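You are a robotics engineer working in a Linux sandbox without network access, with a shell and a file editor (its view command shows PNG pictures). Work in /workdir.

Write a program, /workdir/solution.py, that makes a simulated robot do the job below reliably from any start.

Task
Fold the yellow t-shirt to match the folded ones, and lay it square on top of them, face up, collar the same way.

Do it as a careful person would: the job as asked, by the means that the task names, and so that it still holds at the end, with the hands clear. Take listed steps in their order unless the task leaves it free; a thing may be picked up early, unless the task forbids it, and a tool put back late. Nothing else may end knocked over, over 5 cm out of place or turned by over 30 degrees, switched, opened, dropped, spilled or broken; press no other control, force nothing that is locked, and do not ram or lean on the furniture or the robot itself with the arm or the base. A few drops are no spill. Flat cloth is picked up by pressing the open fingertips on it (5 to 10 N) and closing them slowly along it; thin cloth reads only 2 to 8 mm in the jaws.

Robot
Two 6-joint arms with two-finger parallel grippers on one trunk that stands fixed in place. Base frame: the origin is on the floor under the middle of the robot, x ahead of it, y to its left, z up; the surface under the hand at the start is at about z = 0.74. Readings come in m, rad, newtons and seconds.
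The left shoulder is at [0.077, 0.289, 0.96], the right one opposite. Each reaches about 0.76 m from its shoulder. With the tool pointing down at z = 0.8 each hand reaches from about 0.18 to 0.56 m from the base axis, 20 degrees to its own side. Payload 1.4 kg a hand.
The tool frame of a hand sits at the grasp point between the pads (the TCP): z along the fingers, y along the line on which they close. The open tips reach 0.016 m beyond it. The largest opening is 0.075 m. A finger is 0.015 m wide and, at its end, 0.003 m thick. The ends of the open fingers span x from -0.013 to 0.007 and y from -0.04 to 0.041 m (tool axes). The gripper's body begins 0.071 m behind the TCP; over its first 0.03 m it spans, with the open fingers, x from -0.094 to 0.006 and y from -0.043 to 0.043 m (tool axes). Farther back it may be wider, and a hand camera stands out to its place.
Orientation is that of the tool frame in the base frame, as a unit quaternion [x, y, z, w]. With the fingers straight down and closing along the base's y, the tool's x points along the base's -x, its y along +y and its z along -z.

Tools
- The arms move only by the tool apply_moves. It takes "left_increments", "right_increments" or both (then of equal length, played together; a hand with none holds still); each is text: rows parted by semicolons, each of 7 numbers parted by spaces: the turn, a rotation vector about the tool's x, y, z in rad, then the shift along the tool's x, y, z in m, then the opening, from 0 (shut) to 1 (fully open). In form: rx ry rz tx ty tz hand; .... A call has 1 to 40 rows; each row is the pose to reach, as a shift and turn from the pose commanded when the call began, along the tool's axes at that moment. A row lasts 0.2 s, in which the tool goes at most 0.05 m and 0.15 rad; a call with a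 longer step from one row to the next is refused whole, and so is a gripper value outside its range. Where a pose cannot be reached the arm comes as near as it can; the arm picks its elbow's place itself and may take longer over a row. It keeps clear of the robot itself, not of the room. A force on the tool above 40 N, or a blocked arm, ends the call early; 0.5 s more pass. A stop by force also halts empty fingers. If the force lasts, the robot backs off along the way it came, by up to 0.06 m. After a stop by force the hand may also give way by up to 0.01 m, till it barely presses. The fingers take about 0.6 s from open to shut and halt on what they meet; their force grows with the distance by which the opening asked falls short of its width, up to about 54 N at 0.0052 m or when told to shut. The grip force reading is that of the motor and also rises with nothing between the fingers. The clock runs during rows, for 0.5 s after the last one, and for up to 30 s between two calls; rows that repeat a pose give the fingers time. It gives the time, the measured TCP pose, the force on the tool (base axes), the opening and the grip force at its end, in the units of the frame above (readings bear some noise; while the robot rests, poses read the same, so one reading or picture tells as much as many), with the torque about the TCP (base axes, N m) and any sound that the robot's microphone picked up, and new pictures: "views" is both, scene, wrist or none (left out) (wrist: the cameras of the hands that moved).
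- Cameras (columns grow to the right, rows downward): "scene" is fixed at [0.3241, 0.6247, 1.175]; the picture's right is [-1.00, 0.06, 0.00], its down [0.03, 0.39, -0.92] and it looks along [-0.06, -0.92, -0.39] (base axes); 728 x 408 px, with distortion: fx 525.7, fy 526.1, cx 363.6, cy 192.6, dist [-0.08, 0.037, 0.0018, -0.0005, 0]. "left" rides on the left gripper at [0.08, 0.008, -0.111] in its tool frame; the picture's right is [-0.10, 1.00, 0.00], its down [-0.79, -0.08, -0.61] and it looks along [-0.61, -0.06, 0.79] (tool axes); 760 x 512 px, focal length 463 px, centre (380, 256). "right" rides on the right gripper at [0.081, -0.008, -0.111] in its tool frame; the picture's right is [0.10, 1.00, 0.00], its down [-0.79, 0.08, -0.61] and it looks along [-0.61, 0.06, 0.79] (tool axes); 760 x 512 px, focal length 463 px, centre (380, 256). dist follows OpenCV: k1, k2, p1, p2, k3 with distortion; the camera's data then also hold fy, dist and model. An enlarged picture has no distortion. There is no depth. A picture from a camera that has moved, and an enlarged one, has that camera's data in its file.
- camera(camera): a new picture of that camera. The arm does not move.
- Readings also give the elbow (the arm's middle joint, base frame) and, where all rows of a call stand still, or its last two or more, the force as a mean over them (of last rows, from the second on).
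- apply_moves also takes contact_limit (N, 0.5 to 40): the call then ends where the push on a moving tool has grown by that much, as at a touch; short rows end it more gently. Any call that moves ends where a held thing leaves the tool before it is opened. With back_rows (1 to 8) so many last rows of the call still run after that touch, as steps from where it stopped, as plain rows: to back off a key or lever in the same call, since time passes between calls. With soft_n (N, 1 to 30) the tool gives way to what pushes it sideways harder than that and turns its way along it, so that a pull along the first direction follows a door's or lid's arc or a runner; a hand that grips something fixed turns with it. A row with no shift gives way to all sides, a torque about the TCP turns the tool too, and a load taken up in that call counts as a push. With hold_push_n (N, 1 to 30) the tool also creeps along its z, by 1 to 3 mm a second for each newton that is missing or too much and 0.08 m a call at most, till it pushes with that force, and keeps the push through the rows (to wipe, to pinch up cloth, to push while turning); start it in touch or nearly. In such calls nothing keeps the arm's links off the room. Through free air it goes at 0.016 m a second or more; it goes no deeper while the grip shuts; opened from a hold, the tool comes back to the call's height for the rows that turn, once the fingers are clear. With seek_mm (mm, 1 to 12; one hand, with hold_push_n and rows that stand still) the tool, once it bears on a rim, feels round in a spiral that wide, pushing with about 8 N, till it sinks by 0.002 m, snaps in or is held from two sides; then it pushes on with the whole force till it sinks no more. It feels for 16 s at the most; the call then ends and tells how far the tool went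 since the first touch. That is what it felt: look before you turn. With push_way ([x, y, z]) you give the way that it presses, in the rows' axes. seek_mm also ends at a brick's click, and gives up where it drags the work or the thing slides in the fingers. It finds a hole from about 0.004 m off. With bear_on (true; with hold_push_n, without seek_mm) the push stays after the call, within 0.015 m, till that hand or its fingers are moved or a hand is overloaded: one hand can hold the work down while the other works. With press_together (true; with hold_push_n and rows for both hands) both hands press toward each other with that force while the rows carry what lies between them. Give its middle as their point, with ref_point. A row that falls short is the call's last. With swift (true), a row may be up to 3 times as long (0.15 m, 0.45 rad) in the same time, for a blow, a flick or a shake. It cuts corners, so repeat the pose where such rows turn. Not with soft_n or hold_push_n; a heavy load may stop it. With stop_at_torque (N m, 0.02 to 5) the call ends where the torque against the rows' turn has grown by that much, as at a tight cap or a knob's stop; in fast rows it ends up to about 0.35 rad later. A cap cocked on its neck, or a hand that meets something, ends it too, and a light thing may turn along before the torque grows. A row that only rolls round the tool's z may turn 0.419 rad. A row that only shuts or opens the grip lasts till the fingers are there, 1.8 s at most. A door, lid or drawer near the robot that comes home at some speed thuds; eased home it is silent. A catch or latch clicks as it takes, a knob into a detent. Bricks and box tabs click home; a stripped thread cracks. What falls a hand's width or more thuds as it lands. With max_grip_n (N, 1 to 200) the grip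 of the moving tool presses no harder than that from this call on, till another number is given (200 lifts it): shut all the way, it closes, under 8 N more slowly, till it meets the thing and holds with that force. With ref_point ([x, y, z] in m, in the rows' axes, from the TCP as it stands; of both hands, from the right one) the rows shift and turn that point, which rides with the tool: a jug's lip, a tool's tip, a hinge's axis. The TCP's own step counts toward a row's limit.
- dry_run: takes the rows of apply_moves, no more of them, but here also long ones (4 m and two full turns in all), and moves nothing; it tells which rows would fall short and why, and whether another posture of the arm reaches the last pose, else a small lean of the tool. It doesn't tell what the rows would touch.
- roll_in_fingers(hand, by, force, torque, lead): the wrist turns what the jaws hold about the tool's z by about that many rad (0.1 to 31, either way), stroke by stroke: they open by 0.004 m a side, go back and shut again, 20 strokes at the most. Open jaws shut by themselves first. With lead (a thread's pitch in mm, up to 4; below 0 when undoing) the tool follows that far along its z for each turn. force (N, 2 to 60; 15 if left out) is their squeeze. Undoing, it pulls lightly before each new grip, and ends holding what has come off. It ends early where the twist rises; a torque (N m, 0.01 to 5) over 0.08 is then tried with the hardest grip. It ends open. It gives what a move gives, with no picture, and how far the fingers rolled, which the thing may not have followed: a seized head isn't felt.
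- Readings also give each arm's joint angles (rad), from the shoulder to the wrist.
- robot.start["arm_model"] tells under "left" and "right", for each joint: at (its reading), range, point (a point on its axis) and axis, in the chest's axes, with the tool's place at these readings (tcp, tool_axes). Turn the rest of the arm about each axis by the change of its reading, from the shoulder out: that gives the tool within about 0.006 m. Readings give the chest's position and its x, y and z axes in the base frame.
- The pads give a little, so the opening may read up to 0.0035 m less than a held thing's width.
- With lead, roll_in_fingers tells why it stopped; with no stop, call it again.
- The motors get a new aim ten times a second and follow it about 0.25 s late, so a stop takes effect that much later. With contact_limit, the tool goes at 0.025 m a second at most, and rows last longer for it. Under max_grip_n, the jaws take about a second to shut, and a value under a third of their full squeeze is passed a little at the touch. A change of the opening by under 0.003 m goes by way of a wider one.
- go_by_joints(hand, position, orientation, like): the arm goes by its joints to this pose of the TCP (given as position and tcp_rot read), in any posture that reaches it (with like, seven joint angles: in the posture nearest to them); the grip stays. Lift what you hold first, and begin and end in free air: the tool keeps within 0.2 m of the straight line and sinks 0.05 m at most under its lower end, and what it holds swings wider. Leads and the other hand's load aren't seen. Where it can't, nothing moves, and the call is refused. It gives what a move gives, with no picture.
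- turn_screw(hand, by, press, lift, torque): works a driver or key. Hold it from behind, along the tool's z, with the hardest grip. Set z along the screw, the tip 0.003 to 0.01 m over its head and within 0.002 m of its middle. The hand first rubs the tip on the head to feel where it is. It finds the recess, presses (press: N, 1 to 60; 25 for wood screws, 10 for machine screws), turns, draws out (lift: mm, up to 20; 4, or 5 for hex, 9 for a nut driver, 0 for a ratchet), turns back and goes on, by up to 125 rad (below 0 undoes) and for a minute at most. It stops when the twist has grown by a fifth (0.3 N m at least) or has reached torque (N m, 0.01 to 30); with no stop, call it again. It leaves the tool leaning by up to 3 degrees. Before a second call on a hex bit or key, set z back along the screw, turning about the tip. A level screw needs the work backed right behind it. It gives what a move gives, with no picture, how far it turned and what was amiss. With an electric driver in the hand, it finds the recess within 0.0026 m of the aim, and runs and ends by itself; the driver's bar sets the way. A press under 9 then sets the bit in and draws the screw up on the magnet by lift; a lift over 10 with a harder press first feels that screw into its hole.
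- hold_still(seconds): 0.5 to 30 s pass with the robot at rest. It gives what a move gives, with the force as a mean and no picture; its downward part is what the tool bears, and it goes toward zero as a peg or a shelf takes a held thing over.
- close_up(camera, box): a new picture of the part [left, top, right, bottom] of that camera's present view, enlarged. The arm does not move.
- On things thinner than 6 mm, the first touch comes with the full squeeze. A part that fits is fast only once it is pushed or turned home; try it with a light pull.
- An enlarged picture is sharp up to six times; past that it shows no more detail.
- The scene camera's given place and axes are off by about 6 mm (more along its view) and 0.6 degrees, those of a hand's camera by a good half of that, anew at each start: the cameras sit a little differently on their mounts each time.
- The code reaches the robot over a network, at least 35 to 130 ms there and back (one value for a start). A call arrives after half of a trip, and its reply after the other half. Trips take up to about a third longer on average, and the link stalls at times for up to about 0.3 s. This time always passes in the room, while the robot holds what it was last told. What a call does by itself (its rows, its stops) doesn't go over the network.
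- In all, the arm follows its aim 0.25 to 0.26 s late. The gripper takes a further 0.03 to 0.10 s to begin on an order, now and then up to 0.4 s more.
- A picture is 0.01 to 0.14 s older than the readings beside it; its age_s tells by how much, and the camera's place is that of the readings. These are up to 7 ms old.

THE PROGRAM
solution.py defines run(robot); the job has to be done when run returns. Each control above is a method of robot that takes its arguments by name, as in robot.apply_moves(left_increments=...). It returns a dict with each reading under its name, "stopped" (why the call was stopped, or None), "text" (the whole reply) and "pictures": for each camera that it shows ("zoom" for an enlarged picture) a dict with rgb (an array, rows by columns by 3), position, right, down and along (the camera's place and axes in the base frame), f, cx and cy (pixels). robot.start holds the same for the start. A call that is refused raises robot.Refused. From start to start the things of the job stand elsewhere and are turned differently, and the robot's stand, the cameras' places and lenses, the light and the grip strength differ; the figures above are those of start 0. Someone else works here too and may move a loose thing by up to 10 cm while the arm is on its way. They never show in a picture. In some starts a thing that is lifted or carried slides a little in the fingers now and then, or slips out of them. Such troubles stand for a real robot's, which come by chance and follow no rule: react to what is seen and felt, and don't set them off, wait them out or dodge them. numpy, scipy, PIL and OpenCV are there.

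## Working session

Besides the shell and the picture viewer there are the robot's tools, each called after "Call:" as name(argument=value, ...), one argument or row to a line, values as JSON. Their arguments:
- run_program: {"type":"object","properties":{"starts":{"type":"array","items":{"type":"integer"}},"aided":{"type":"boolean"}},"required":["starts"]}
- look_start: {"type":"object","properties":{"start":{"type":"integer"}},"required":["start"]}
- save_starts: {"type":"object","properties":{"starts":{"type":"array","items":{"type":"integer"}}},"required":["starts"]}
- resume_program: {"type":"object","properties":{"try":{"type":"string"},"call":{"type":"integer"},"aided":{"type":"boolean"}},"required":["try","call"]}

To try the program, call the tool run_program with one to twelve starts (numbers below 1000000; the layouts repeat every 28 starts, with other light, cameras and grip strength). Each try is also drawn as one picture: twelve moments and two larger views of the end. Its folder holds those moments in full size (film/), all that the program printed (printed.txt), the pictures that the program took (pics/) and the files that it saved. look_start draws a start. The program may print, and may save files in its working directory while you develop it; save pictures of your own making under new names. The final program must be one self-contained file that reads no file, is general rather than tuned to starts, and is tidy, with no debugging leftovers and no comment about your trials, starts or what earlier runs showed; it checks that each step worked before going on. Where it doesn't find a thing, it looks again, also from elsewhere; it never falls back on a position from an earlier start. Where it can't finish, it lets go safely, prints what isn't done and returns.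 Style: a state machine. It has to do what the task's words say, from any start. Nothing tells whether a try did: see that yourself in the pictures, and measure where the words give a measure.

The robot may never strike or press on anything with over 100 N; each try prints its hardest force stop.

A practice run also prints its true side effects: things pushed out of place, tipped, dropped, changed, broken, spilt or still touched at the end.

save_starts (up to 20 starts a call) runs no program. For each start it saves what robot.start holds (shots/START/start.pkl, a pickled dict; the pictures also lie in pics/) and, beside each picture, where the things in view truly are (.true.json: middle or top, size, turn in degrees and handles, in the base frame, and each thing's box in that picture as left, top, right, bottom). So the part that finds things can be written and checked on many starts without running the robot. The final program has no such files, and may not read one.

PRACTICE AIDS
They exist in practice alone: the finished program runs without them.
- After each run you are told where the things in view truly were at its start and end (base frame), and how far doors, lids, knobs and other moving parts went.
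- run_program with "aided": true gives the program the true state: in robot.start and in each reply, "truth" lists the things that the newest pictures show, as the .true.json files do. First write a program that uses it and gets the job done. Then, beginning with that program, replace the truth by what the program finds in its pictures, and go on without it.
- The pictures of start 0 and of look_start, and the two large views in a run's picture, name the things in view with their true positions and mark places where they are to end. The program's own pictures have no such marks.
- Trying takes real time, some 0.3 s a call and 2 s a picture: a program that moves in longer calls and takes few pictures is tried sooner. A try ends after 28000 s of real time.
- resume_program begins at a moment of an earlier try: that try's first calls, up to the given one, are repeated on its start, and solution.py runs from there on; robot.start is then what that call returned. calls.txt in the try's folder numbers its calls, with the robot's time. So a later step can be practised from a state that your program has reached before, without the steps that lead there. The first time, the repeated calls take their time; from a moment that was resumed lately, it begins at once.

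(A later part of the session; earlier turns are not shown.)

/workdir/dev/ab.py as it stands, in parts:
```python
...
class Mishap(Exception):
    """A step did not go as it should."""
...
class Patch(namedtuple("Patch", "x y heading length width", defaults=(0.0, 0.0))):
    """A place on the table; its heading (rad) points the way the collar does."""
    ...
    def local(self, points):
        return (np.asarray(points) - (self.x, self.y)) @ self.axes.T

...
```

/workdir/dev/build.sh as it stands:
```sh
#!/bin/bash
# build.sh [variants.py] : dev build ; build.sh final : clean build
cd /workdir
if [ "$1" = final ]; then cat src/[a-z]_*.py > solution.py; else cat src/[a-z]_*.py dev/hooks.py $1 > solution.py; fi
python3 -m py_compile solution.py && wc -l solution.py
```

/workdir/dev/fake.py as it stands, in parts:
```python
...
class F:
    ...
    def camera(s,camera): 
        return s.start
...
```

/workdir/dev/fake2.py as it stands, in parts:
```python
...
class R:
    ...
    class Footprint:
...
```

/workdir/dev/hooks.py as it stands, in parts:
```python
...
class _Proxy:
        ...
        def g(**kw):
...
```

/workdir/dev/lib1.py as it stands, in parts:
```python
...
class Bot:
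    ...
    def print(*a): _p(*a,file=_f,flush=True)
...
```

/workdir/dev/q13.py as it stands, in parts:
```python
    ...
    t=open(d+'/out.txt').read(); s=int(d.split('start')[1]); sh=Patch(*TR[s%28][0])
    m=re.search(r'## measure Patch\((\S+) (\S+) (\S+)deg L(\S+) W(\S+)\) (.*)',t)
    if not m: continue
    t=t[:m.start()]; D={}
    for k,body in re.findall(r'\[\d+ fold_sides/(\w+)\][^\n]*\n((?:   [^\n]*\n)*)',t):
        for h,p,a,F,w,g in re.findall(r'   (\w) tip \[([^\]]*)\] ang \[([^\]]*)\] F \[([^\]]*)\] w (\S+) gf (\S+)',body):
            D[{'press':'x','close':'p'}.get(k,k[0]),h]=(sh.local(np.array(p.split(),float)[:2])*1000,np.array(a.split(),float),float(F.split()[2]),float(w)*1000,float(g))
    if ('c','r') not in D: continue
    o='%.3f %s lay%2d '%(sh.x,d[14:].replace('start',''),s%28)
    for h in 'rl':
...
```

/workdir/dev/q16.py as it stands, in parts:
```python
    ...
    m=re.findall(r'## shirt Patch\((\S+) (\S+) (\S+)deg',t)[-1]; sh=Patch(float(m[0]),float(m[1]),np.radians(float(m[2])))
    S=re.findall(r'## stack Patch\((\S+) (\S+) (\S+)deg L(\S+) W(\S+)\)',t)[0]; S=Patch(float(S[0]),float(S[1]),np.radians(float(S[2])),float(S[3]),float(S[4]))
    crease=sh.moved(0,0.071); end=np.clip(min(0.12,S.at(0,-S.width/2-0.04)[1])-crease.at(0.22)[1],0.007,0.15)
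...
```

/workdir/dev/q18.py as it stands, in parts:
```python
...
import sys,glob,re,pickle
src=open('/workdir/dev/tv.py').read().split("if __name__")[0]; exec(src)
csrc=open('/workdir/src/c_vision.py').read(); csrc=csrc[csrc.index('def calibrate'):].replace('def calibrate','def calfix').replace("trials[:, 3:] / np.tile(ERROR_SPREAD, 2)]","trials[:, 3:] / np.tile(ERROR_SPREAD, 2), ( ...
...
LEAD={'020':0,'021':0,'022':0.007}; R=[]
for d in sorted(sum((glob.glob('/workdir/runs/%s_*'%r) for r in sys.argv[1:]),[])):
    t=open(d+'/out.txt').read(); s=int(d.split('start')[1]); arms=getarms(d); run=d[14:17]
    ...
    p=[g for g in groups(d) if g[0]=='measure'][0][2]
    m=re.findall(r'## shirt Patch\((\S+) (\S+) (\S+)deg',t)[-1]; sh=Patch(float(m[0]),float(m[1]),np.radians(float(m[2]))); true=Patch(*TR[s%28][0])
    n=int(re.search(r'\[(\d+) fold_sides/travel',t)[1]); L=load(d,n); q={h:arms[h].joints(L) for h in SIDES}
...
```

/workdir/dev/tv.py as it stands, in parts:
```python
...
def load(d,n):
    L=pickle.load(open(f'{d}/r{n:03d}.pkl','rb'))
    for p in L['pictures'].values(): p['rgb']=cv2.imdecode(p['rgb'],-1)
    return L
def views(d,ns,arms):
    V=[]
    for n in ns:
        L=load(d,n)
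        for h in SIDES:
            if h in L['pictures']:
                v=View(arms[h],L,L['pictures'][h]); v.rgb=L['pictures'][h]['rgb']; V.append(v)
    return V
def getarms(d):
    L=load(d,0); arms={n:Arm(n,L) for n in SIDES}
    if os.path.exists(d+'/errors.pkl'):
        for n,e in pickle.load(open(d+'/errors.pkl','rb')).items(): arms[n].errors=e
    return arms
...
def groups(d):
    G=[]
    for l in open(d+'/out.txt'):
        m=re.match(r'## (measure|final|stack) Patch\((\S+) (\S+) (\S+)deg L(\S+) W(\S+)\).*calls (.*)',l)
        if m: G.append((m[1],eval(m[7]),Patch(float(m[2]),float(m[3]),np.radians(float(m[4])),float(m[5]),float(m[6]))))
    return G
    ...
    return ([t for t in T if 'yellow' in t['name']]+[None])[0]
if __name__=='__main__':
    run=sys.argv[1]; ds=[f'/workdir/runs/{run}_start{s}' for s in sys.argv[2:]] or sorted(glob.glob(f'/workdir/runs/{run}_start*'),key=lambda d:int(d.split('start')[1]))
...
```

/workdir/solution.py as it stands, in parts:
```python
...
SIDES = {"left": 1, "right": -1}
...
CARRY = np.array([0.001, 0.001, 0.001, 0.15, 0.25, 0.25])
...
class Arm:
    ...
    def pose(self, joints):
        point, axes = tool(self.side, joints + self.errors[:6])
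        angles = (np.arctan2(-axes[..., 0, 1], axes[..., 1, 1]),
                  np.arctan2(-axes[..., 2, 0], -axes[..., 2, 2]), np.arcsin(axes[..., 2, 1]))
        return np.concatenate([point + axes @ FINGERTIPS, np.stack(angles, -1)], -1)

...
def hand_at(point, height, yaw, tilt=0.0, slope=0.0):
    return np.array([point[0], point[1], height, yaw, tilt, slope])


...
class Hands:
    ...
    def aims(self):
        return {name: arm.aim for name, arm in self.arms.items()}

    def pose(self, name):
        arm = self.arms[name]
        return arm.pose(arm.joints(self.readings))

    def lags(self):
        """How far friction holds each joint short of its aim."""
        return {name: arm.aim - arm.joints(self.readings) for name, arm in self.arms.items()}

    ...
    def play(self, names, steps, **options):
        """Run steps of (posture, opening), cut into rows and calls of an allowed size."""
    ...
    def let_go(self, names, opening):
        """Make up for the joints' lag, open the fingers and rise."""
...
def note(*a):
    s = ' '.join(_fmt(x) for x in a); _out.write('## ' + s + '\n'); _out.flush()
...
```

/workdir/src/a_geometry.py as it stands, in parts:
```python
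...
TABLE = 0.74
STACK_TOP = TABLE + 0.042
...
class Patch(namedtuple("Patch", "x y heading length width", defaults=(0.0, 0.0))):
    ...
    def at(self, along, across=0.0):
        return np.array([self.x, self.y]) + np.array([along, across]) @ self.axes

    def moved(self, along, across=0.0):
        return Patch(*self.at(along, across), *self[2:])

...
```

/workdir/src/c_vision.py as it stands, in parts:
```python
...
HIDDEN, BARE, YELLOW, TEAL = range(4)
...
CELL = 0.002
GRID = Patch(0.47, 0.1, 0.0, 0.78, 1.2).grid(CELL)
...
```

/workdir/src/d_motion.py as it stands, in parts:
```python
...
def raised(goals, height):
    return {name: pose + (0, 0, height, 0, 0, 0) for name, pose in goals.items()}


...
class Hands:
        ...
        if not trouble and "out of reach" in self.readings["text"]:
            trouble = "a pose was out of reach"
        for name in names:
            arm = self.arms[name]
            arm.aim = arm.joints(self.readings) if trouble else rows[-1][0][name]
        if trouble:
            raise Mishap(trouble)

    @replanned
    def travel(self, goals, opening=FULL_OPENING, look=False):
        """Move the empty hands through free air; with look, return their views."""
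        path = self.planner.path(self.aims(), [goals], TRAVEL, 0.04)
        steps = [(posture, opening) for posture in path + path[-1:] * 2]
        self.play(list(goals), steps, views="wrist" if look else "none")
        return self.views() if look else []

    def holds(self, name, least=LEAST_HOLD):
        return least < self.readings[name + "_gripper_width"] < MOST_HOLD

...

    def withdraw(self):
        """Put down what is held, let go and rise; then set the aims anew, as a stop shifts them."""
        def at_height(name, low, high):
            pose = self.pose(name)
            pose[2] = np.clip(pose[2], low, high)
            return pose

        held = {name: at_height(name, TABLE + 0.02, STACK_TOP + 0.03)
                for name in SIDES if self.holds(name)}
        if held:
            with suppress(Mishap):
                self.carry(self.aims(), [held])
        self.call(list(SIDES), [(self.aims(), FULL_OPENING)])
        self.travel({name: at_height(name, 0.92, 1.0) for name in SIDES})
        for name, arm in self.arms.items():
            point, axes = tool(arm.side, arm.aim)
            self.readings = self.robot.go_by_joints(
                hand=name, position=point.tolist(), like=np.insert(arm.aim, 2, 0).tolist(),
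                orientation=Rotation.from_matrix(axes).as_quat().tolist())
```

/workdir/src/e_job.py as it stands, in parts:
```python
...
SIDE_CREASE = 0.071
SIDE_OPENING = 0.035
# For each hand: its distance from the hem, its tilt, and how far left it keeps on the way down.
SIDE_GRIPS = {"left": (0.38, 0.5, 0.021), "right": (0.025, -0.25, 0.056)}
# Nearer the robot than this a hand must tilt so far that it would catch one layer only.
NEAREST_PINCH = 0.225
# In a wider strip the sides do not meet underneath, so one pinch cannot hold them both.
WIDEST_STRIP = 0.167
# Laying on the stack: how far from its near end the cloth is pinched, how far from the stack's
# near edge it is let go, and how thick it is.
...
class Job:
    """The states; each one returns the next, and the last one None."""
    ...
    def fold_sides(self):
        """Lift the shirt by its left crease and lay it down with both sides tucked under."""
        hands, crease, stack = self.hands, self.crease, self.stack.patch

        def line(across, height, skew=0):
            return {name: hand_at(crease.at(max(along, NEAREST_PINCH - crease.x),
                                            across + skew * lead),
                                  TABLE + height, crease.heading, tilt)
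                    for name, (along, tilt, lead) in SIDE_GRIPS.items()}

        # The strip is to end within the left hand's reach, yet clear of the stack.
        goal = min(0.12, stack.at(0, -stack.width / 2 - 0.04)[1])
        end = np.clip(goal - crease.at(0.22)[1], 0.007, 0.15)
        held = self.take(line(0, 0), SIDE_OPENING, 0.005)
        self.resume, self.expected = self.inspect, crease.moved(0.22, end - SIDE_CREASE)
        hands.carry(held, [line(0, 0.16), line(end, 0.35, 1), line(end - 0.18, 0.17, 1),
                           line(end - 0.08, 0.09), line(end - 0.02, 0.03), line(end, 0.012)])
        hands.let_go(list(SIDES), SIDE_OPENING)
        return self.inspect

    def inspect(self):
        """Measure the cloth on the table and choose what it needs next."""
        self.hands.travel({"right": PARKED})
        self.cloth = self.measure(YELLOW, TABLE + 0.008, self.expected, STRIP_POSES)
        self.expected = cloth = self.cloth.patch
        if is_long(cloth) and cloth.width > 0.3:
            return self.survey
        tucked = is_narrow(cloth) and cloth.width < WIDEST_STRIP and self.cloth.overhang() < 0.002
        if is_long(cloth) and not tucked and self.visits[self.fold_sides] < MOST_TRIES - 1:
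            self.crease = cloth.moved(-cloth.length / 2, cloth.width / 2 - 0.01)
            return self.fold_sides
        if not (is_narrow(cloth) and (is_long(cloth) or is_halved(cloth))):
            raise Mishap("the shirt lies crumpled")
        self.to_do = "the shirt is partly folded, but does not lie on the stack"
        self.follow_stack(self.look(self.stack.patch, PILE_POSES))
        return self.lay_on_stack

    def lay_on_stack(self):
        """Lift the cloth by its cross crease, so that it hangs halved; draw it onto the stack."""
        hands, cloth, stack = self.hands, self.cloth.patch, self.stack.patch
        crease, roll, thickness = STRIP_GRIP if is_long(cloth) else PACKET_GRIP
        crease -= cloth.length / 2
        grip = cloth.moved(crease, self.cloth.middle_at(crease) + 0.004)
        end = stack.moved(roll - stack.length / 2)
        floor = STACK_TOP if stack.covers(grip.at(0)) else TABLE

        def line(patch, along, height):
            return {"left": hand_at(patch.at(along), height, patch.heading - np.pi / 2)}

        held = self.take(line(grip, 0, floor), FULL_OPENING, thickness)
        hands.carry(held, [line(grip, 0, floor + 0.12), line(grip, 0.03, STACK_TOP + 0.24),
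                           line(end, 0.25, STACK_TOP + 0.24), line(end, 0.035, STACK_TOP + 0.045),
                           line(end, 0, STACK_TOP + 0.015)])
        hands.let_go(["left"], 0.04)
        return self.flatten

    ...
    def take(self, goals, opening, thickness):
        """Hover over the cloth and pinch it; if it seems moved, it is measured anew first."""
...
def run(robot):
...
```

```bash
cd /workdir && cat > dev/q19.py <<'EOF'
import sys,glob,re,pickle
src=open('/workdir/dev/tv.py').read().split("if __name__")[0]; exec(src)
np.set_printoptions(precision=2,suppress=True,linewidth=200)
LEAD={'017':-0.009,'018':-0.009,'020':0,'021':0,'022':0.007}; X=[]
for d in sorted(sum((glob.glob('/workdir/runs/%s_*'%r) for r in sys.argv[1:]),[])):
    t=open(d+'/out.txt').read(); s=int(d.split('start')[1]); arms=getarms(d); run=d[14:17]
    lead=LEAD[run]-(0.018 if run=='021' and s>=2268 else 0.034 if run=='022' and s>=2324 else 0)
    G=[g for g in groups(d) if g[0]=='measure']
    if not G: continue
    _,ns,p=G[0]; V=views(d,ns,arms); f=Footprint(V,YELLOW,TABLE+0.008,p.heading)
    pts=f.patch.local(GRID[f.mask]); W=[(np.abs(pts[:,0]-a)<0.03).sum()*CELL**2/0.06*1000 for a in (-0.13,0,0.1)]
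    m=re.findall(r'## shirt Patch\((\S+) (\S+) (\S+)deg',t)[-1]; sh=Patch(float(m[0]),float(m[1]),np.radians(float(m[2])))
    S=re.findall(r'## stack Patch\((\S+) (\S+) (\S+)deg L(\S+) W(\S+)\)',t)[0]; S=Patch(float(S[0]),float(S[1]),np.radians(float(S[2])),float(S[3]),float(S[4]))
    crease=sh.moved(0,0.071); end=np.clip(min(0.12,S.at(0,-S.width/2-0.04)[1])-crease.at(0.22)[1],0.007,0.15)
    t=t[:t.index('## measure')]; D={}
    for k,body in re.findall(r'\[\d+ fold_sides/(\w+)\][^\n]*\n((?:   [^\n]*\n)*)',t):
        for h,q in re.findall(r'   (\w) tip \[([^\]]*)\]',body):
            q=np.array(q.split(),float); q=np.r_[crease.local(q[:2]),q[2]-TABLE]*1000
            if k=='carry': D['c',h]=q-(0,end*1000,12)
            elif k!='let_go': D.setdefault(('a',h),q-(0,0,20)); D['p',h]=q
    X.append([s,s%28,lead*1000,*W,sh.x*1000,np.degrees(sh.heading),end*1000,D['a','l'][2],D['a','r'][2],D['p','l'][2],D['p','r'][2],D['c','l'][2],D['c','r'][2],(D['c','l'][0]-D['c','r'][0])-(D['p','l'][0]-D['p','r'][0]),D['p','l'][1],D['p','r'][1]])
X=np.array(X); np.save('/tmp/X%s.npy'%sys.argv[1],X)
EOF
(python3 dev/q19.py 020 021 & python3 dev/q19.py 022; wait); python3 - <<'EOF'
import numpy as np
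np.set_printoptions(precision=2,suppress=True,linewidth=200)
X=np.vstack([np.load('/tmp/X020.npy'),np.load('/tmp/X022.npy')]); names='s lay lead Wh Wm Wc hem hd end alz arz plz prz clz crz dsep plv prv'.split()
print(names); 
for r in X[np.argsort(X[:,4]+X[:,2]/2)]: print(' '.join('%4.0f'%v for v in r))
for j in (3,4,5):
    y=X[:,j]+X[:,2]/2; print(names[j],'mean %.1f sd %.1f'%(y.mean(),y.std()),{n:round(np.corrcoef(y,X[:,i])[0,1],2) for i,n in enumerate(names) if i>5 or i==2})
EOF
```

```text
['s', 'lay', 'lead', 'Wh', 'Wm', 'Wc', 'hem', 'hd', 'end', 'alz', 'arz', 'plz', 'prz', 'clz', 'crz', 'dsep', 'plv', 'prv']
2284   16  -18  156  149  145  221    3   16   14    9    2    1   -5    6   -7    1    1
2318   22    7  134  141  148  184    1   56    3   11   -2    0   -7    2  -21   -5    0
2210   26    0  145  146  147  181    4   54    5    7   -4    5   -7    4  -16   -6    4
2199   15    0  151  153  147  178    4   16    9    6    2    0   -6    5  -12   -1    7
2196   12    0  154  155  157  189    3   80    4    7    0    1   -6    3  -28   -5   -1
2331    7  -27  166  168  166  216    7   35    3   10    0    2   -5    5   -6    1    3
2333    9  -27  157  171  185  217   -2   45   11   10    3    5    7    6  -17   -2    1
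2195   11    0  157  158  154  175    3  122    5   10   -3   -1   -7    2  -19   -1    1
2274    6  -18  167  167  166  207    8   44   13   10    0    5   -4    4  -15    2    2
2227   15    0  151  158  159  176    4   16   10    7   -3   -1   -6    4  -14    1    6
2276    8  -18  166  167  166  202    2   20   12    7   -1    4   -6    2  -10   -1    5
2273    5  -18  165  168  168  195    8   76    7    8   -2   -1   -9    3  -12   -2    1
2240    0    0  160  159  153  224    2   67   17    9    2   -1    0    5   -7    2    1
2243    3    0  157  160  161  198    6   47   17    8   -5    2   -9    1  -18    0   -1
2241    1    0  159  160  155  186    4   16    4    6   -7    0   -9    3   -6   -1    4
2313   17    7  154  159  159  199    1   34   14    4   -7    1   -9    4   -4    0    4
2222   10    0  157  162  158  222    7   23    3   10   -2    0   -4    6   -6   -1   -0
2275    7  -18  167  171  172  214    7   37    3   11   -5   -2   -1    7    0    2    1
2208   24    0  164  163  159  248    1  129   16   11   -2   -1    1    4  -11   -3   -1
2194   10    0  154  163  168  221    7   22    8    8   -1    2   -1    6   -1   -1    2
2319   23    7  155  160  156  227    4   25   14   10    3    0    5    5   -3   -1   -1
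2315   19    7  154  160  157  243    7  101    4   10    1   -1   -6    4   -7   -4   -0
2339   15  -27  176  177  170  178    4   16   11    6    0    3   -8    4  -18   -0    7
2242    2    0  158  164  162  190    6   34   12   10    1   -2   -5    3  -14    1    1
2244    4    0  159  165  161  224    4  150    3    9   -2   -3    8    6    2   -2    1
2211   27    0  158  165  163  295    3  133    9   10    3    2   12    5    6   -3    2
2288   20  -18  170  176  177  212    3   74   11    9    1   -2    2    4   -8    2    2
2197   13    0  170  168  162  248    6   77    9   13   -1   -4   -6    7   -5   -4   -2
2317   21    7  154  164  166  189   -2   60    7   11   -1   -2   -3    6  -16   -2    1
2349   25  -27  174  182  176  263    4  150   18    9   -1    0   13    3    1   -5    0
2344   20  -27  176  182  183  212    3   77   15   11    2   -4    8    3   -8   -1   -0
2314   18    7  156  166  156  238    0   78    7   14   -1   -2   -5    4  -16   -3    1
2198   14    0  171  173  167  238    3  150   17    9    7   -3   13    6    1   -2    1
2204   20    0  164  174  175  211    3   79   12   10    3   -5    4    4   -9    0    1
2277    9  -18  177  185  184  216   -3   51   13   13    1   -2    5    5  -20   -4   -2
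2338   14  -27  181  191  186  243    4  150   17   10    3   -3    9    5   -2   -4    2
Wh mean 157.5 sd 7.0 {'lead': np.float64(-0.09), 'hem': np.float64(0.41), 'hd': np.float64(0.06), 'end': np.float64(0.43), 'alz': np.float64(0.42), 'arz': np.float64(0.25), 'plz': np.float64(0.24), 'prz': np.float64(-0.56), 'clz': np.float64(0.39), 'crz': np.float64(0.18), 'dsep': np.float64(0.34), 'plv': np.float64(0.02), 'prv': np.float64(-0.26)}
Wm mean 161.9 sd 8.0 {'lead': np.float64(-0.08), 'hem': np.float64(0.44), 'hd': np.float64(-0.15), 'end': np.float64(0.45), 'alz': np.float64(0.34), 'arz': np.float64(0.37), 'plz': np.float64(0.29), 'prz': np.float64(-0.58), 'clz': np.float64(0.55), 'crz': np.float64(0.19), 'dsep': np.float64(0.32), 'plv': np.float64(-0.07), 'prv': np.float64(-0.26)}
Wc mean 160.3 sd 8.0 {'lead': np.float64(-0.14), 'hem': np.float64(0.28), 'hd': np.float64(-0.27), 'end': np.float64(0.32), 'alz': np.float64(0.25), 'arz': np.float64(0.33), 'plz': np.float64(0.24), 'prz': np.float64(-0.41), 'clz': np.float64(0.55), 'crz': np.float64(0.15), 'dsep': np.float64(0.16), 'plv': np.float64(-0.06), 'prv': np.float64(-0.31)}
```

```bash
cd /workdir && python3 - <<'EOF'
p='src/e_job.py'; t=open(p).read()
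t=t.replace('''(0.38, 0.5, 0.021), "right": (0.025, -0.25, 0.056)''','''(0.38, 0.5, 0.015), "right": (0.025, -0.25, 0.052)''')
t=t.replace('''# In a wider strip the sides do not meet underneath, so one pinch cannot hold them both.
WIDEST_STRIP = 0.167
''','')
t=t.replace(" and cloth.width < WIDEST_STRIP","")
open(p,'w').write(t)
EOF
cp -r src old/src_022; cat > dev/v23.py <<'EOF'
def fold_sides(self):
    hands, crease, stack = self.hands, self.crease, self.stack.patch
    def line(across, height, skew=0):
        return {name: hand_at(crease.at(max(along, NEAREST_PINCH - crease.x), across + skew * lead), TABLE + height, crease.heading, tilt)
                for name, (along, tilt, lead) in SIDE_GRIPS.items()}
    goal = min(0.12, stack.at(0, -stack.width / 2 - 0.04)[1])
    end = np.clip(goal - crease.at(0.22)[1], 0.007, 0.15)
    held = self.take(line(0, 0), SIDE_OPENING, 0.005)
    self.resume, self.expected = self.inspect, crease.moved(0.22, end - SIDE_CREASE)
    path = hands.planner.path(held, [line(0, 0.16), line(end, 0.35, 1), line(end - 0.18, 0.17, 1)], CARRY, 0.03)
    hands.play(list(SIDES), [(p, 0) for p in [held] + path + path[-1:]], views="wrist")
    note('pause', hands.robot.n, crease, float(end), *[(hands.pose(n) - hands.arms[n].pose(hands.arms[n].aim))[:3] * 1000 for n in SIDES], *[np.degrees(l).round(1) for l in hands.lags().values()])
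    path = hands.planner.path(hands.aims(), [line(end - 0.08, 0.09), line(end - 0.02, 0.03), line(end, 0.012)], CARRY, 0.03)
    hands.play(list(SIDES), [(p, 0) for p in path])
    hands.let_go(list(SIDES), SIDE_OPENING)
    return self.inspect
Job.fold_sides = fold_sides
def lay_on_stack(self): return None
Job.lay_on_stack = lay_on_stack
EOF
dev/build.sh dev/v23.py; timeout 500 python3 - <<'EOF'
import subprocess
print(subprocess.run("cd /workdir && python3 -m pyflakes solution.py | head",shell=True,capture_output=True,text=True).stdout)
EOF
python3 -c "print([2352+l for l in (9,14,20,21,26,22,16,15,12,10,25,7)])"
```

```text
973 solution.py

[2361, 2366, 2372, 2373, 2378, 2374, 2368, 2367, 2364, 2362, 2377, 2359]
```

Call:
run_program(
  starts=[2361,2366,2372,2373,2378,2374,2368,2367,2364,2362,2377,2359],
  aided=true,
)

```text
start 2361: the program ran to its end; ended at 85 s after 47 calls; force stops 0; side effects: none; picture: runs/023_start2361/film.png
truly, at the start (base frame, m): yellow t-shirt middle [0.434, 0.008, 0.742]; folded teal t-shirt middle [0.337, 0.401, 0.771], turned -71.0 degrees; folded orange t-shirt middle [0.345, 0.411, 0.75], turned -73.0 degrees
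truly, at the end (base frame, m): yellow t-shirt middle [0.436, 0.057, 0.748]; folded teal t-shirt middle [0.337, 0.401, 0.771], turned -71.0 degrees; folded orange t-shirt middle [0.345, 0.411, 0.75], turned -73.0 degrees

start 2366: the program ran to its end; ended at 83 s after 47 calls; force stops 0; side effects: none; picture: runs/023_start2366/film.png
truly, at the start (base frame, m): yellow t-shirt middle [0.476, -0.121, 0.742]; folded teal t-shirt middle [0.349, 0.253, 0.771], turned -83.0 degrees; folded orange t-shirt middle [0.36, 0.262, 0.75], turned -86.0 degrees
truly, at the end (base frame, m): yellow t-shirt middle [0.461, 0.032, 0.747]; folded teal t-shirt middle [0.349, 0.253, 0.771], turned -83.0 degrees; folded orange t-shirt middle [0.36, 0.262, 0.75], turned -86.0 degrees

start 2372: the program ran to its end; ended at 83 s after 47 calls; force stops 0; side effects: none; picture: runs/023_start2372/film.png
truly, at the start (base frame, m): yellow t-shirt middle [0.44, -0.018, 0.742]; folded teal t-shirt middle [0.425, 0.396, 0.771], turned -69.0 degrees; folded orange t-shirt middle [0.433, 0.405, 0.75], turned -72.0 degrees
truly, at the end (base frame, m): yellow t-shirt middle [0.439, 0.057, 0.747]; folded teal t-shirt middle [0.425, 0.396, 0.771], turned -69.0 degrees; folded orange t-shirt middle [0.433, 0.405, 0.75], turned -72.0 degrees
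truly, parts that move: door lever turns from 0 (shut) to 40 (open) degrees: -0 at the start, -0 to -0 on the way, -0 at the end

start 2373: the program ran to its end; ended at 84 s after 47 calls; force stops 0; side effects: none; picture: runs/023_start2373/film.png
truly, at the start (base frame, m): yellow t-shirt middle [0.419, -0.007, 0.742]; folded teal t-shirt middle [0.35, 0.392, 0.771], turned -77.0 degrees; folded orange t-shirt middle [0.36, 0.404, 0.75], turned -79.0 degrees
truly, at the end (base frame, m): yellow t-shirt middle [0.422, 0.061, 0.748]; folded teal t-shirt middle [0.35, 0.392, 0.771], turned -77.0 degrees; folded orange t-shirt middle [0.36, 0.404, 0.75], turned -79.0 degrees

start 2378: the program ran to its end; ended at 85 s after 49 calls; force stops 0; side effects: none; picture: runs/023_start2378/film.png
truly, at the start (base frame, m): yellow t-shirt middle [0.411, -0.008, 0.742]; folded teal t-shirt middle [0.335, 0.412, 0.771], turned -97.0 degrees; folded orange t-shirt middle [0.345, 0.408, 0.75], turned -99.0 degrees
truly, at the end (base frame, m): yellow t-shirt middle [0.404, 0.043, 0.749]; folded teal t-shirt middle [0.335, 0.412, 0.771], turned -97.0 degrees; folded orange t-shirt middle [0.345, 0.408, 0.75], turned -99.0 degrees

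start 2374: the program ran to its end; ended at 86 s after 47 calls; force stops 0; side effects: none; picture: runs/023_start2374/film.png
truly, at the start (base frame, m): yellow t-shirt middle [0.419, -0.009, 0.742]; folded teal t-shirt middle [0.34, 0.403, 0.771], turned -74.0 degrees; folded orange t-shirt middle [0.349, 0.415, 0.75], turned -77.0 degrees
truly, at the end (base frame, m): yellow t-shirt middle [0.417, 0.047, 0.748]; folded teal t-shirt middle [0.34, 0.403, 0.771], turned -74.0 degrees; folded orange t-shirt middle [0.349, 0.415, 0.75], turned -77.0 degrees

start 2368: the program ran to its end; ended at 84 s after 47 calls; force stops 0; side effects: none; picture: runs/023_start2368/film.png
truly, at the start (base frame, m): yellow t-shirt middle [0.446, 0.035, 0.742]; folded teal t-shirt middle [0.284, 0.432, 0.771], turned -88.0 degrees; folded orange t-shirt middle [0.294, 0.437, 0.75], turned -90.0 degrees
truly, at the end (base frame, m): yellow t-shirt middle [0.446, 0.053, 0.748]; folded teal t-shirt middle [0.284, 0.432, 0.771], turned -88.0 degrees; folded orange t-shirt middle [0.294, 0.437, 0.75], turned -90.0 degrees

start 2367: the program ran to its end; ended at 85 s after 47 calls; force stops 0; side effects: none; picture: runs/023_start2367/film.png
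truly, at the start (base frame, m): yellow t-shirt middle [0.41, 0.037, 0.742]; folded teal t-shirt middle [0.33, 0.395, 0.771], turned -67.0 degrees; folded orange t-shirt middle [0.338, 0.402, 0.75], turned -70.0 degrees
truly, at the end (base frame, m): yellow t-shirt middle [0.403, 0.051, 0.749]; folded teal t-shirt middle [0.33, 0.395, 0.771], turned -67.0 degrees; folded orange t-shirt middle [0.338, 0.402, 0.75], turned -70.0 degrees

start 2364: the program ran to its end; ended at 84 s after 49 calls; force stops 0; side effects: none; picture: runs/023_start2364/film.png
truly, at the start (base frame, m): yellow t-shirt middle [0.418, -0.025, 0.742]; folded teal t-shirt middle [0.397, 0.341, 0.771], turned -77.0 degrees; folded orange t-shirt middle [0.407, 0.353, 0.75], turned -79.0 degrees
truly, at the end (base frame, m): yellow t-shirt middle [0.409, 0.055, 0.748]; folded teal t-shirt middle [0.397, 0.341, 0.771], turned -77.0 degrees; folded orange t-shirt middle [0.407, 0.353, 0.75], turned -79.0 degrees

start 2362: the program ran to its end; ended at 85 s after 47 calls; force stops 0; side effects: none; picture: runs/023_start2362/film.png
truly, at the start (base frame, m): yellow t-shirt middle [0.451, 0.027, 0.742]; folded teal t-shirt middle [0.291, 0.37, 0.771], turned -76.0 degrees; folded orange t-shirt middle [0.301, 0.382, 0.75], turned -79.0 degrees
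truly, at the end (base frame, m): yellow t-shirt middle [0.447, 0.054, 0.747]; folded teal t-shirt middle [0.291, 0.37, 0.771], turned -76.0 degrees; folded orange t-shirt middle [0.301, 0.382, 0.75], turned -79.0 degrees

start 2377: the program ran to its end; ended at 87 s after 47 calls; force stops 0; side effects: none; picture: runs/023_start2377/film.png
truly, at the start (base frame, m): yellow t-shirt middle [0.489, -0.113, 0.742]; folded teal t-shirt middle [0.387, 0.331, 0.771], turned -92.0 degrees; folded orange t-shirt middle [0.397, 0.332, 0.75], turned -95.0 degrees
truly, at the end (base frame, m): yellow t-shirt middle [0.48, 0.037, 0.748]; folded teal t-shirt middle [0.387, 0.331, 0.771], turned -92.0 degrees; folded orange t-shirt middle [0.397, 0.332, 0.75], turned -95.0 degrees

start 2359: the program ran to its end; ended at 82 s after 47 calls; force stops 0; side effects: none; picture: runs/023_start2359/film.png
truly, at the start (base frame, m): yellow t-shirt middle [0.444, 0.011, 0.742]; folded teal t-shirt middle [0.344, 0.402, 0.771], turned -107.0 degrees; folded orange t-shirt middle [0.353, 0.404, 0.75], turned -110.0 degrees
truly, at the end (base frame, m): yellow t-shirt middle [0.437, 0.051, 0.748]; folded teal t-shirt middle [0.344, 0.402, 0.771], turned -107.0 degrees; folded orange t-shirt middle [0.353, 0.404, 0.75], turned -110.0 degrees
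```

```bash
cd /workdir && cat > dev/q20.py <<'EOF'
import sys,glob,re,pickle
src=open('/workdir/dev/tv.py').read().split("if __name__")[0]; exec(src)
T=[];T2=[]
for d in sorted(glob.glob('/workdir/runs/%s_*'%sys.argv[1])):
    t=open(d+'/out.txt').read(); arms=getarms(d); m=re.search(r'## pause (\d+) Patch\((\S+) (\S+) (\S+)deg[^)]*\) (\S+) (.*)',t); n=int(m[1])
    p=[g for g in groups(d) if g[0]=='measure'][0][2]; print(d[-4:],'W%.0f'%(p.width*1000),m[6])
    cr=Patch(float(m[2]),float(m[3]),np.radians(float(m[4]))).moved(0,float(m[5])); V=views(d,[n],arms)
    v=V[1]; im=v.rgb[...,::-1].copy(); pl,ax=v.camera(v.arm.errors)
    for a,c in ((-0.08,(0,0,255)),(-0.12,(255,0,0))):
        P=np.array([np.r_[cr.at(u,a),TABLE] for u in (0.0,0.25)]); s=(P-pl)@ax; px=(s[:,:2]/s[:,2:]*v.focal+v.centre).astype(int); cv2.line(im,px[0],px[1],c,1)
    cv2.putText(im,'%s W%.0f'%(d[-4:],p.width*1000),(5,30),0,1,(255,255,255),2)
    T.append(cv2.resize(im,None,fx=0.6,fy=0.6,interpolation=cv2.INTER_AREA))
cv2.imwrite('/workdir/dev/m3.png',np.vstack([np.hstack(T[i:i+4]) for i in range(0,len(T),4)]))
EOF
python3 dev/q20.py 023
```

```text
2359 W158 [-7.614  4.757 -1.48 ] [-1.864  3.812  4.952] [ 0.2  0.3  0.2 -2.4  0.8  0.8] [-0.3  0.4  0.5 -0.3  0.7 -0.7]
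2361 W158 [-4.319  2.554 16.683] [-3.039  3.333 -5.062] [ 0.2  2.3 -0.9 -0.9  0.8  1.1] [-0.6 -1.4  0.6 -0.2  0.2 -0.7]
2362 W163 [-8.09   6.067 -0.222] [0.051 4.043 6.059] [ 0.2  0.6  0.  -2.6  0.5  0.9] [-0.   0.8  0.3  0.1  0.8 -0.8]
2364 W160 [-9.366  4.871  1.611] [-0.421  0.819 -2.246] [ 0.1  1.3 -1.3 -1.7  0.9  0.9] [-0.6 -0.7  0.6 -0.4 -1.  -0.9]
2366 W160 [-5.049  0.501 11.645] [-0.461  3.284 -5.078] [ 0.   0.2  2.7 -3.4  1.   1.1] [-0.2 -1.6  0.8 -0.2  0.5 -0.8]
2367 W147 [-8.139  5.09  -3.143] [-2.434  2.618 -4.565] [ 0.2  0.5 -0.8 -1.7  0.8  0.7] [-0.2 -1.3  0.4 -0.1  0.8 -0.4]
2368 W158 [-6.384  2.342  7.934] [0.457 5.354 3.133] [ 0.1  1.7 -1.1 -1.1  1.   1. ] [-0.2 -0.5  1.4 -0.6  0.6 -0.7]
2372 W168 [-4.145  0.041 13.159] [ 1.749 -0.268 -6.509] [ 0.   0.9  1.3 -2.   0.9  0.7] [-0.2 -1.7  0.9 -0.5 -1.  -1.2]
2373 W163 [-8.876  4.542 -0.683] [-2.569  1.85  -5.338] [ 0.1  1.2 -1.7 -1.3  0.9  0.7] [-0.3 -1.5  0.6 -0.5  0.3 -1. ]
2374 W148 [-6.943  2.288  1.965] [-3.486  3.321 -2.962] [ 0.   1.3 -1.6 -0.6  0.8  0.7] [-0.3 -1.5  0.8 -0.7  1.1 -0.8]
2377 W162 [-8.694  2.807 -0.372] [ 1.496  0.085 -6.495] [-0.   1.  -0.8 -2.   0.6  0.9] [ 0.1 -1.5  0.5 -0.1 -0.2 -0.8]
2378 W150 [-8.882  7.114  1.141] [-3.     3.784 -4.122] [ 0.2  2.  -2.7 -0.9  0.5  0.7] [-0.3 -1.7  0.9 -0.6  0.9 -0.7]
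```

View /workdir/dev/m3.png

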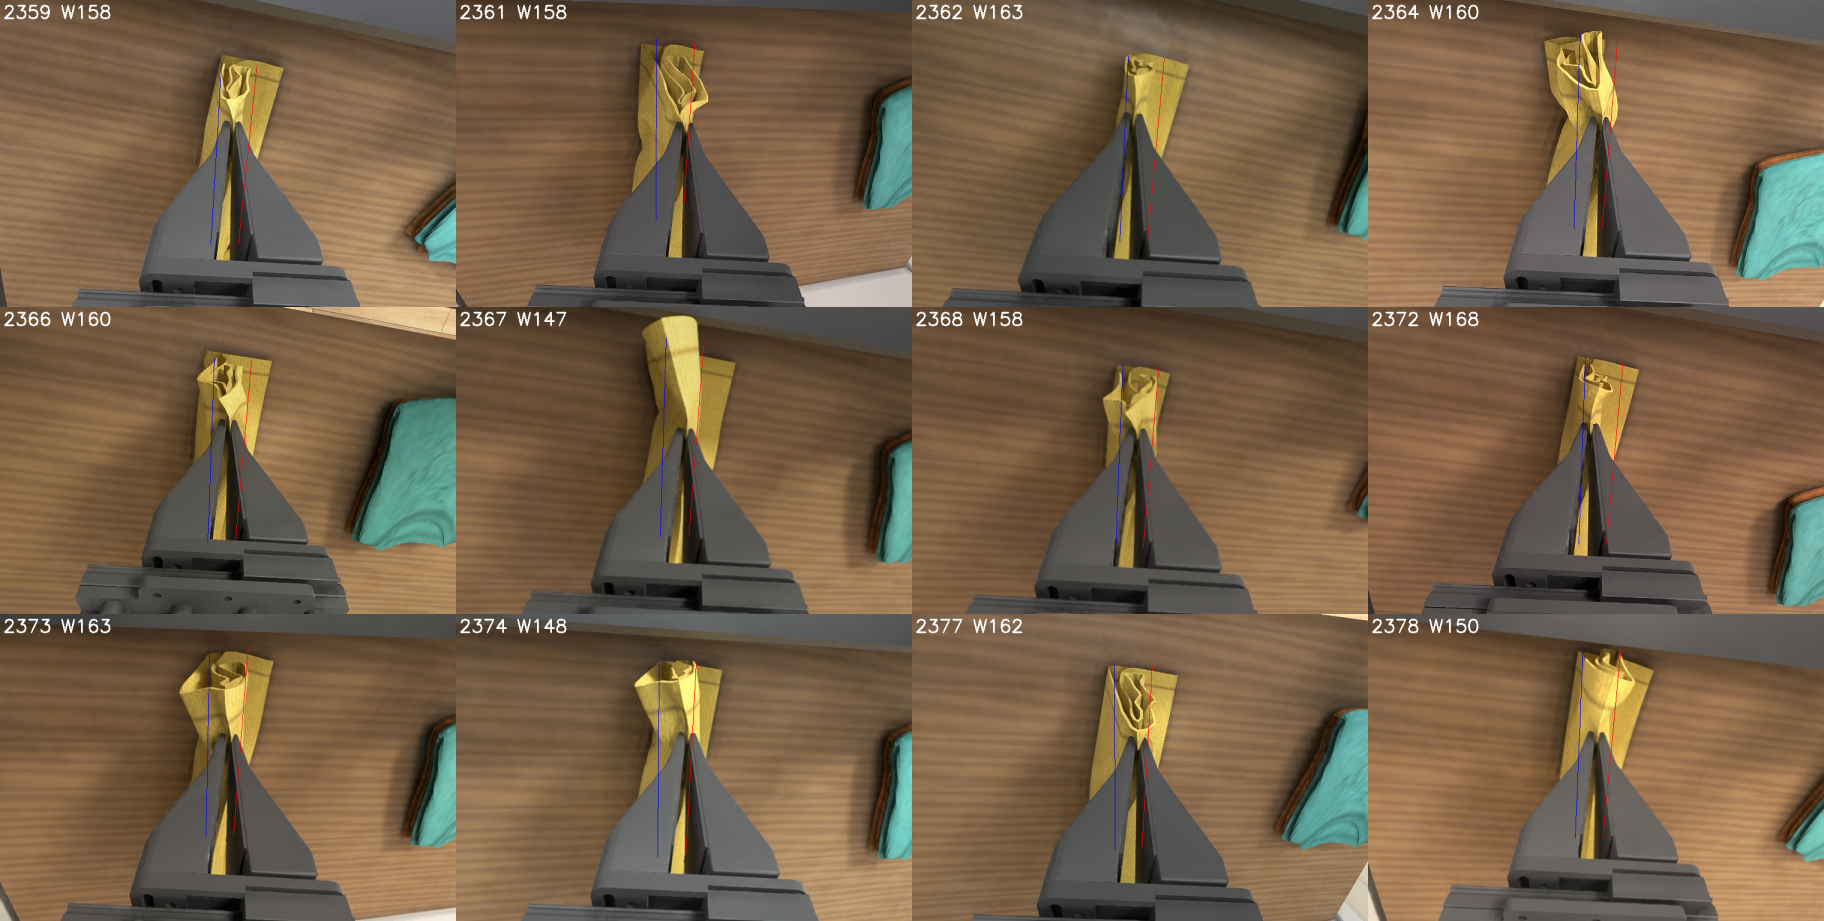

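```bash
cd /workdir && sed -i 's/v=V\[1\]/v=V[int(sys.argv[2])]/' dev/q20.py && python3 dev/q20.py 023 0 >/dev/null; python3 dev/tv.py 023; python3 -c "
import cv2,numpy as np
cv2.imwrite('/workdir/dev/m.png',np.vstack([cv2.imread('/workdir/dev/m.png'),cv2.imread('/workdir/dev/m2.png')]))"
```

```text
(no output)
```

View /workdir/dev/m3.png

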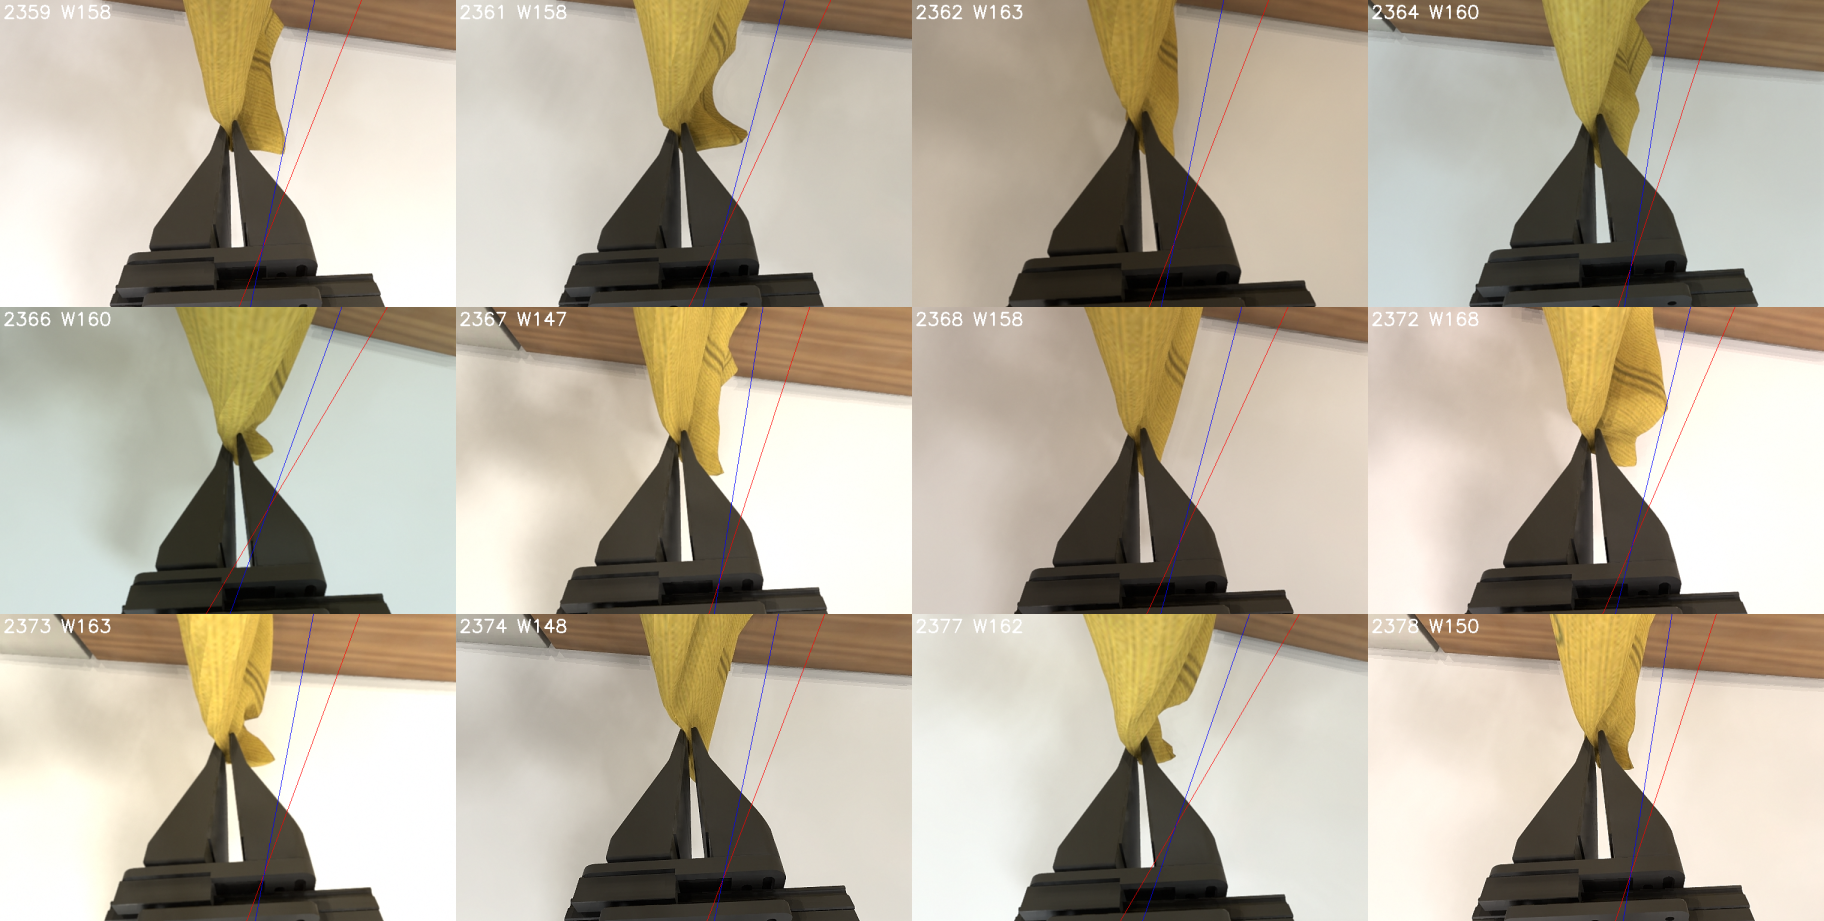

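View /workdir/dev/m.png

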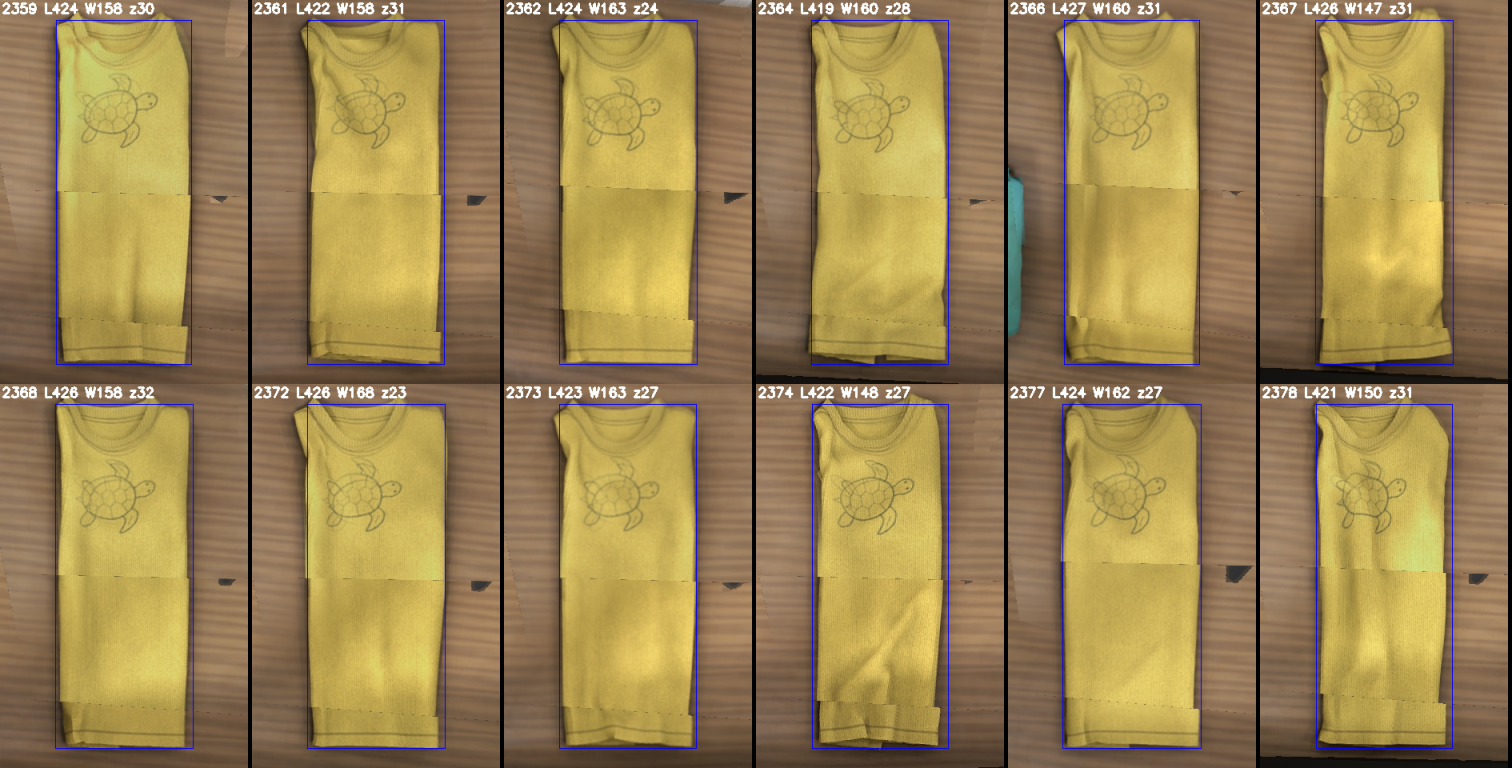

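```bash
cd /workdir && python3 - <<'EOF'
p='src/d_motion.py'; t=open(p).read()
a=t.index('    @replanned\n    def carry('); b=t.index('    def withdraw(')
t=t[:a]+'''    def made_up(self, posture, names):
        """The aims that bring these arms to the posture if they lag as they do now."""
        lags = self.lags()
        return {name: posture[name] + lags[name] for name in names}

    @replanned
    def carry(self, start, waypoints, exact=False):
        """Move the pinched cloth through the waypoints; gives the last posture."""
        names = list(waypoints[0])
        path = [start] + self.planner.path(start, waypoints, CARRY, 0.03)
        self.play(names, [(self.made_up(posture, names) if exact else posture, 0)
                          for posture in path])
        if not all(self.holds(name) for name in names):
            raise Mishap("the cloth slipped out of the fingers")
        return path[-1]

    @replanned
    def let_go(self, there, names, opening):
        """Go exactly to the posture, open the fingers and rise."""
        exact = self.made_up(there, names)
        goals = raised({name: self.arms[name].pose(there[name]) for name in names}, 0.09)
        steps = [(exact, 0), (exact, 0), (exact, opening)]
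        steps += [(posture, opening) for posture in self.planner.path(there, [goals], CARRY, 0.03)]
        self.play(names, steps)

'''+t[b:]
open(p,'w').write(t)
p='src/e_job.py'; t=open(p).read()
a=t.index('        hands.carry(held, [line(0, 0.16)'); b=t.index('        return self.inspect\n\n    def inspect')
t=t[:a]+'''        held = hands.carry(held, [line(0, 0.16), line(end, 0.35, 1), line(end - 0.04, 0.31, 1)])
        held = hands.carry(held, [line(end - 0.18, 0.17, 1), line(end - 0.08, 0.09),
                                  line(end - 0.02, 0.03), line(end, 0.012)], exact=True)
        hands.let_go(held, list(SIDES), SIDE_OPENING)
'''+t[b:]
a=t.index('        hands.carry(held, [line(grip, 0, floor + 0.12)'); b=t.index('        return self.flatten')
t=t[:a]+'''        high = STACK_TOP + 0.24
        held = hands.carry(held, [line(grip, 0, floor + 0.12), line(grip, 0.03, high),
                                  line(end, 0.25, high), line(end, 0.035, STACK_TOP + 0.045),
                                  line(end, 0, STACK_TOP + 0.015)])
        hands.let_go(held, ["left"], 0.04)
'''+t[b:]
t=t.replace('''(0.38, 0.5, 0.015), "right": (0.025, -0.25, 0.052)''','''(0.38, 0.5, 0.019), "right": (0.025, -0.25, 0.054)''')
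open(p,'w').write(t)
EOF
dev/build.sh; timeout 500 python3 dev/sim.py 14 15; python3 -c "print([2380+l for l in (9,14,20,21,26,22,16,15,12,10,25,7)])"
```

```text
962 solution.py
Done: the shirt lies folded on the stack.
14 26s calls 46 rows 305 survey fold_sides inspect lay_on_stack flatten check off [ 0.007 -0.   ] 
    fold_sides/carry c0 p0 a33 j25
Done: the shirt lies folded on the stack.
15 27s calls 46 rows 312 survey fold_sides inspect lay_on_stack flatten check off [ 0.007 -0.001] 
    fold_sides/carry c0 p0 a33 j7
[2389, 2394, 2400, 2401, 2406, 2402, 2396, 2395, 2392, 2390, 2405, 2387]
```

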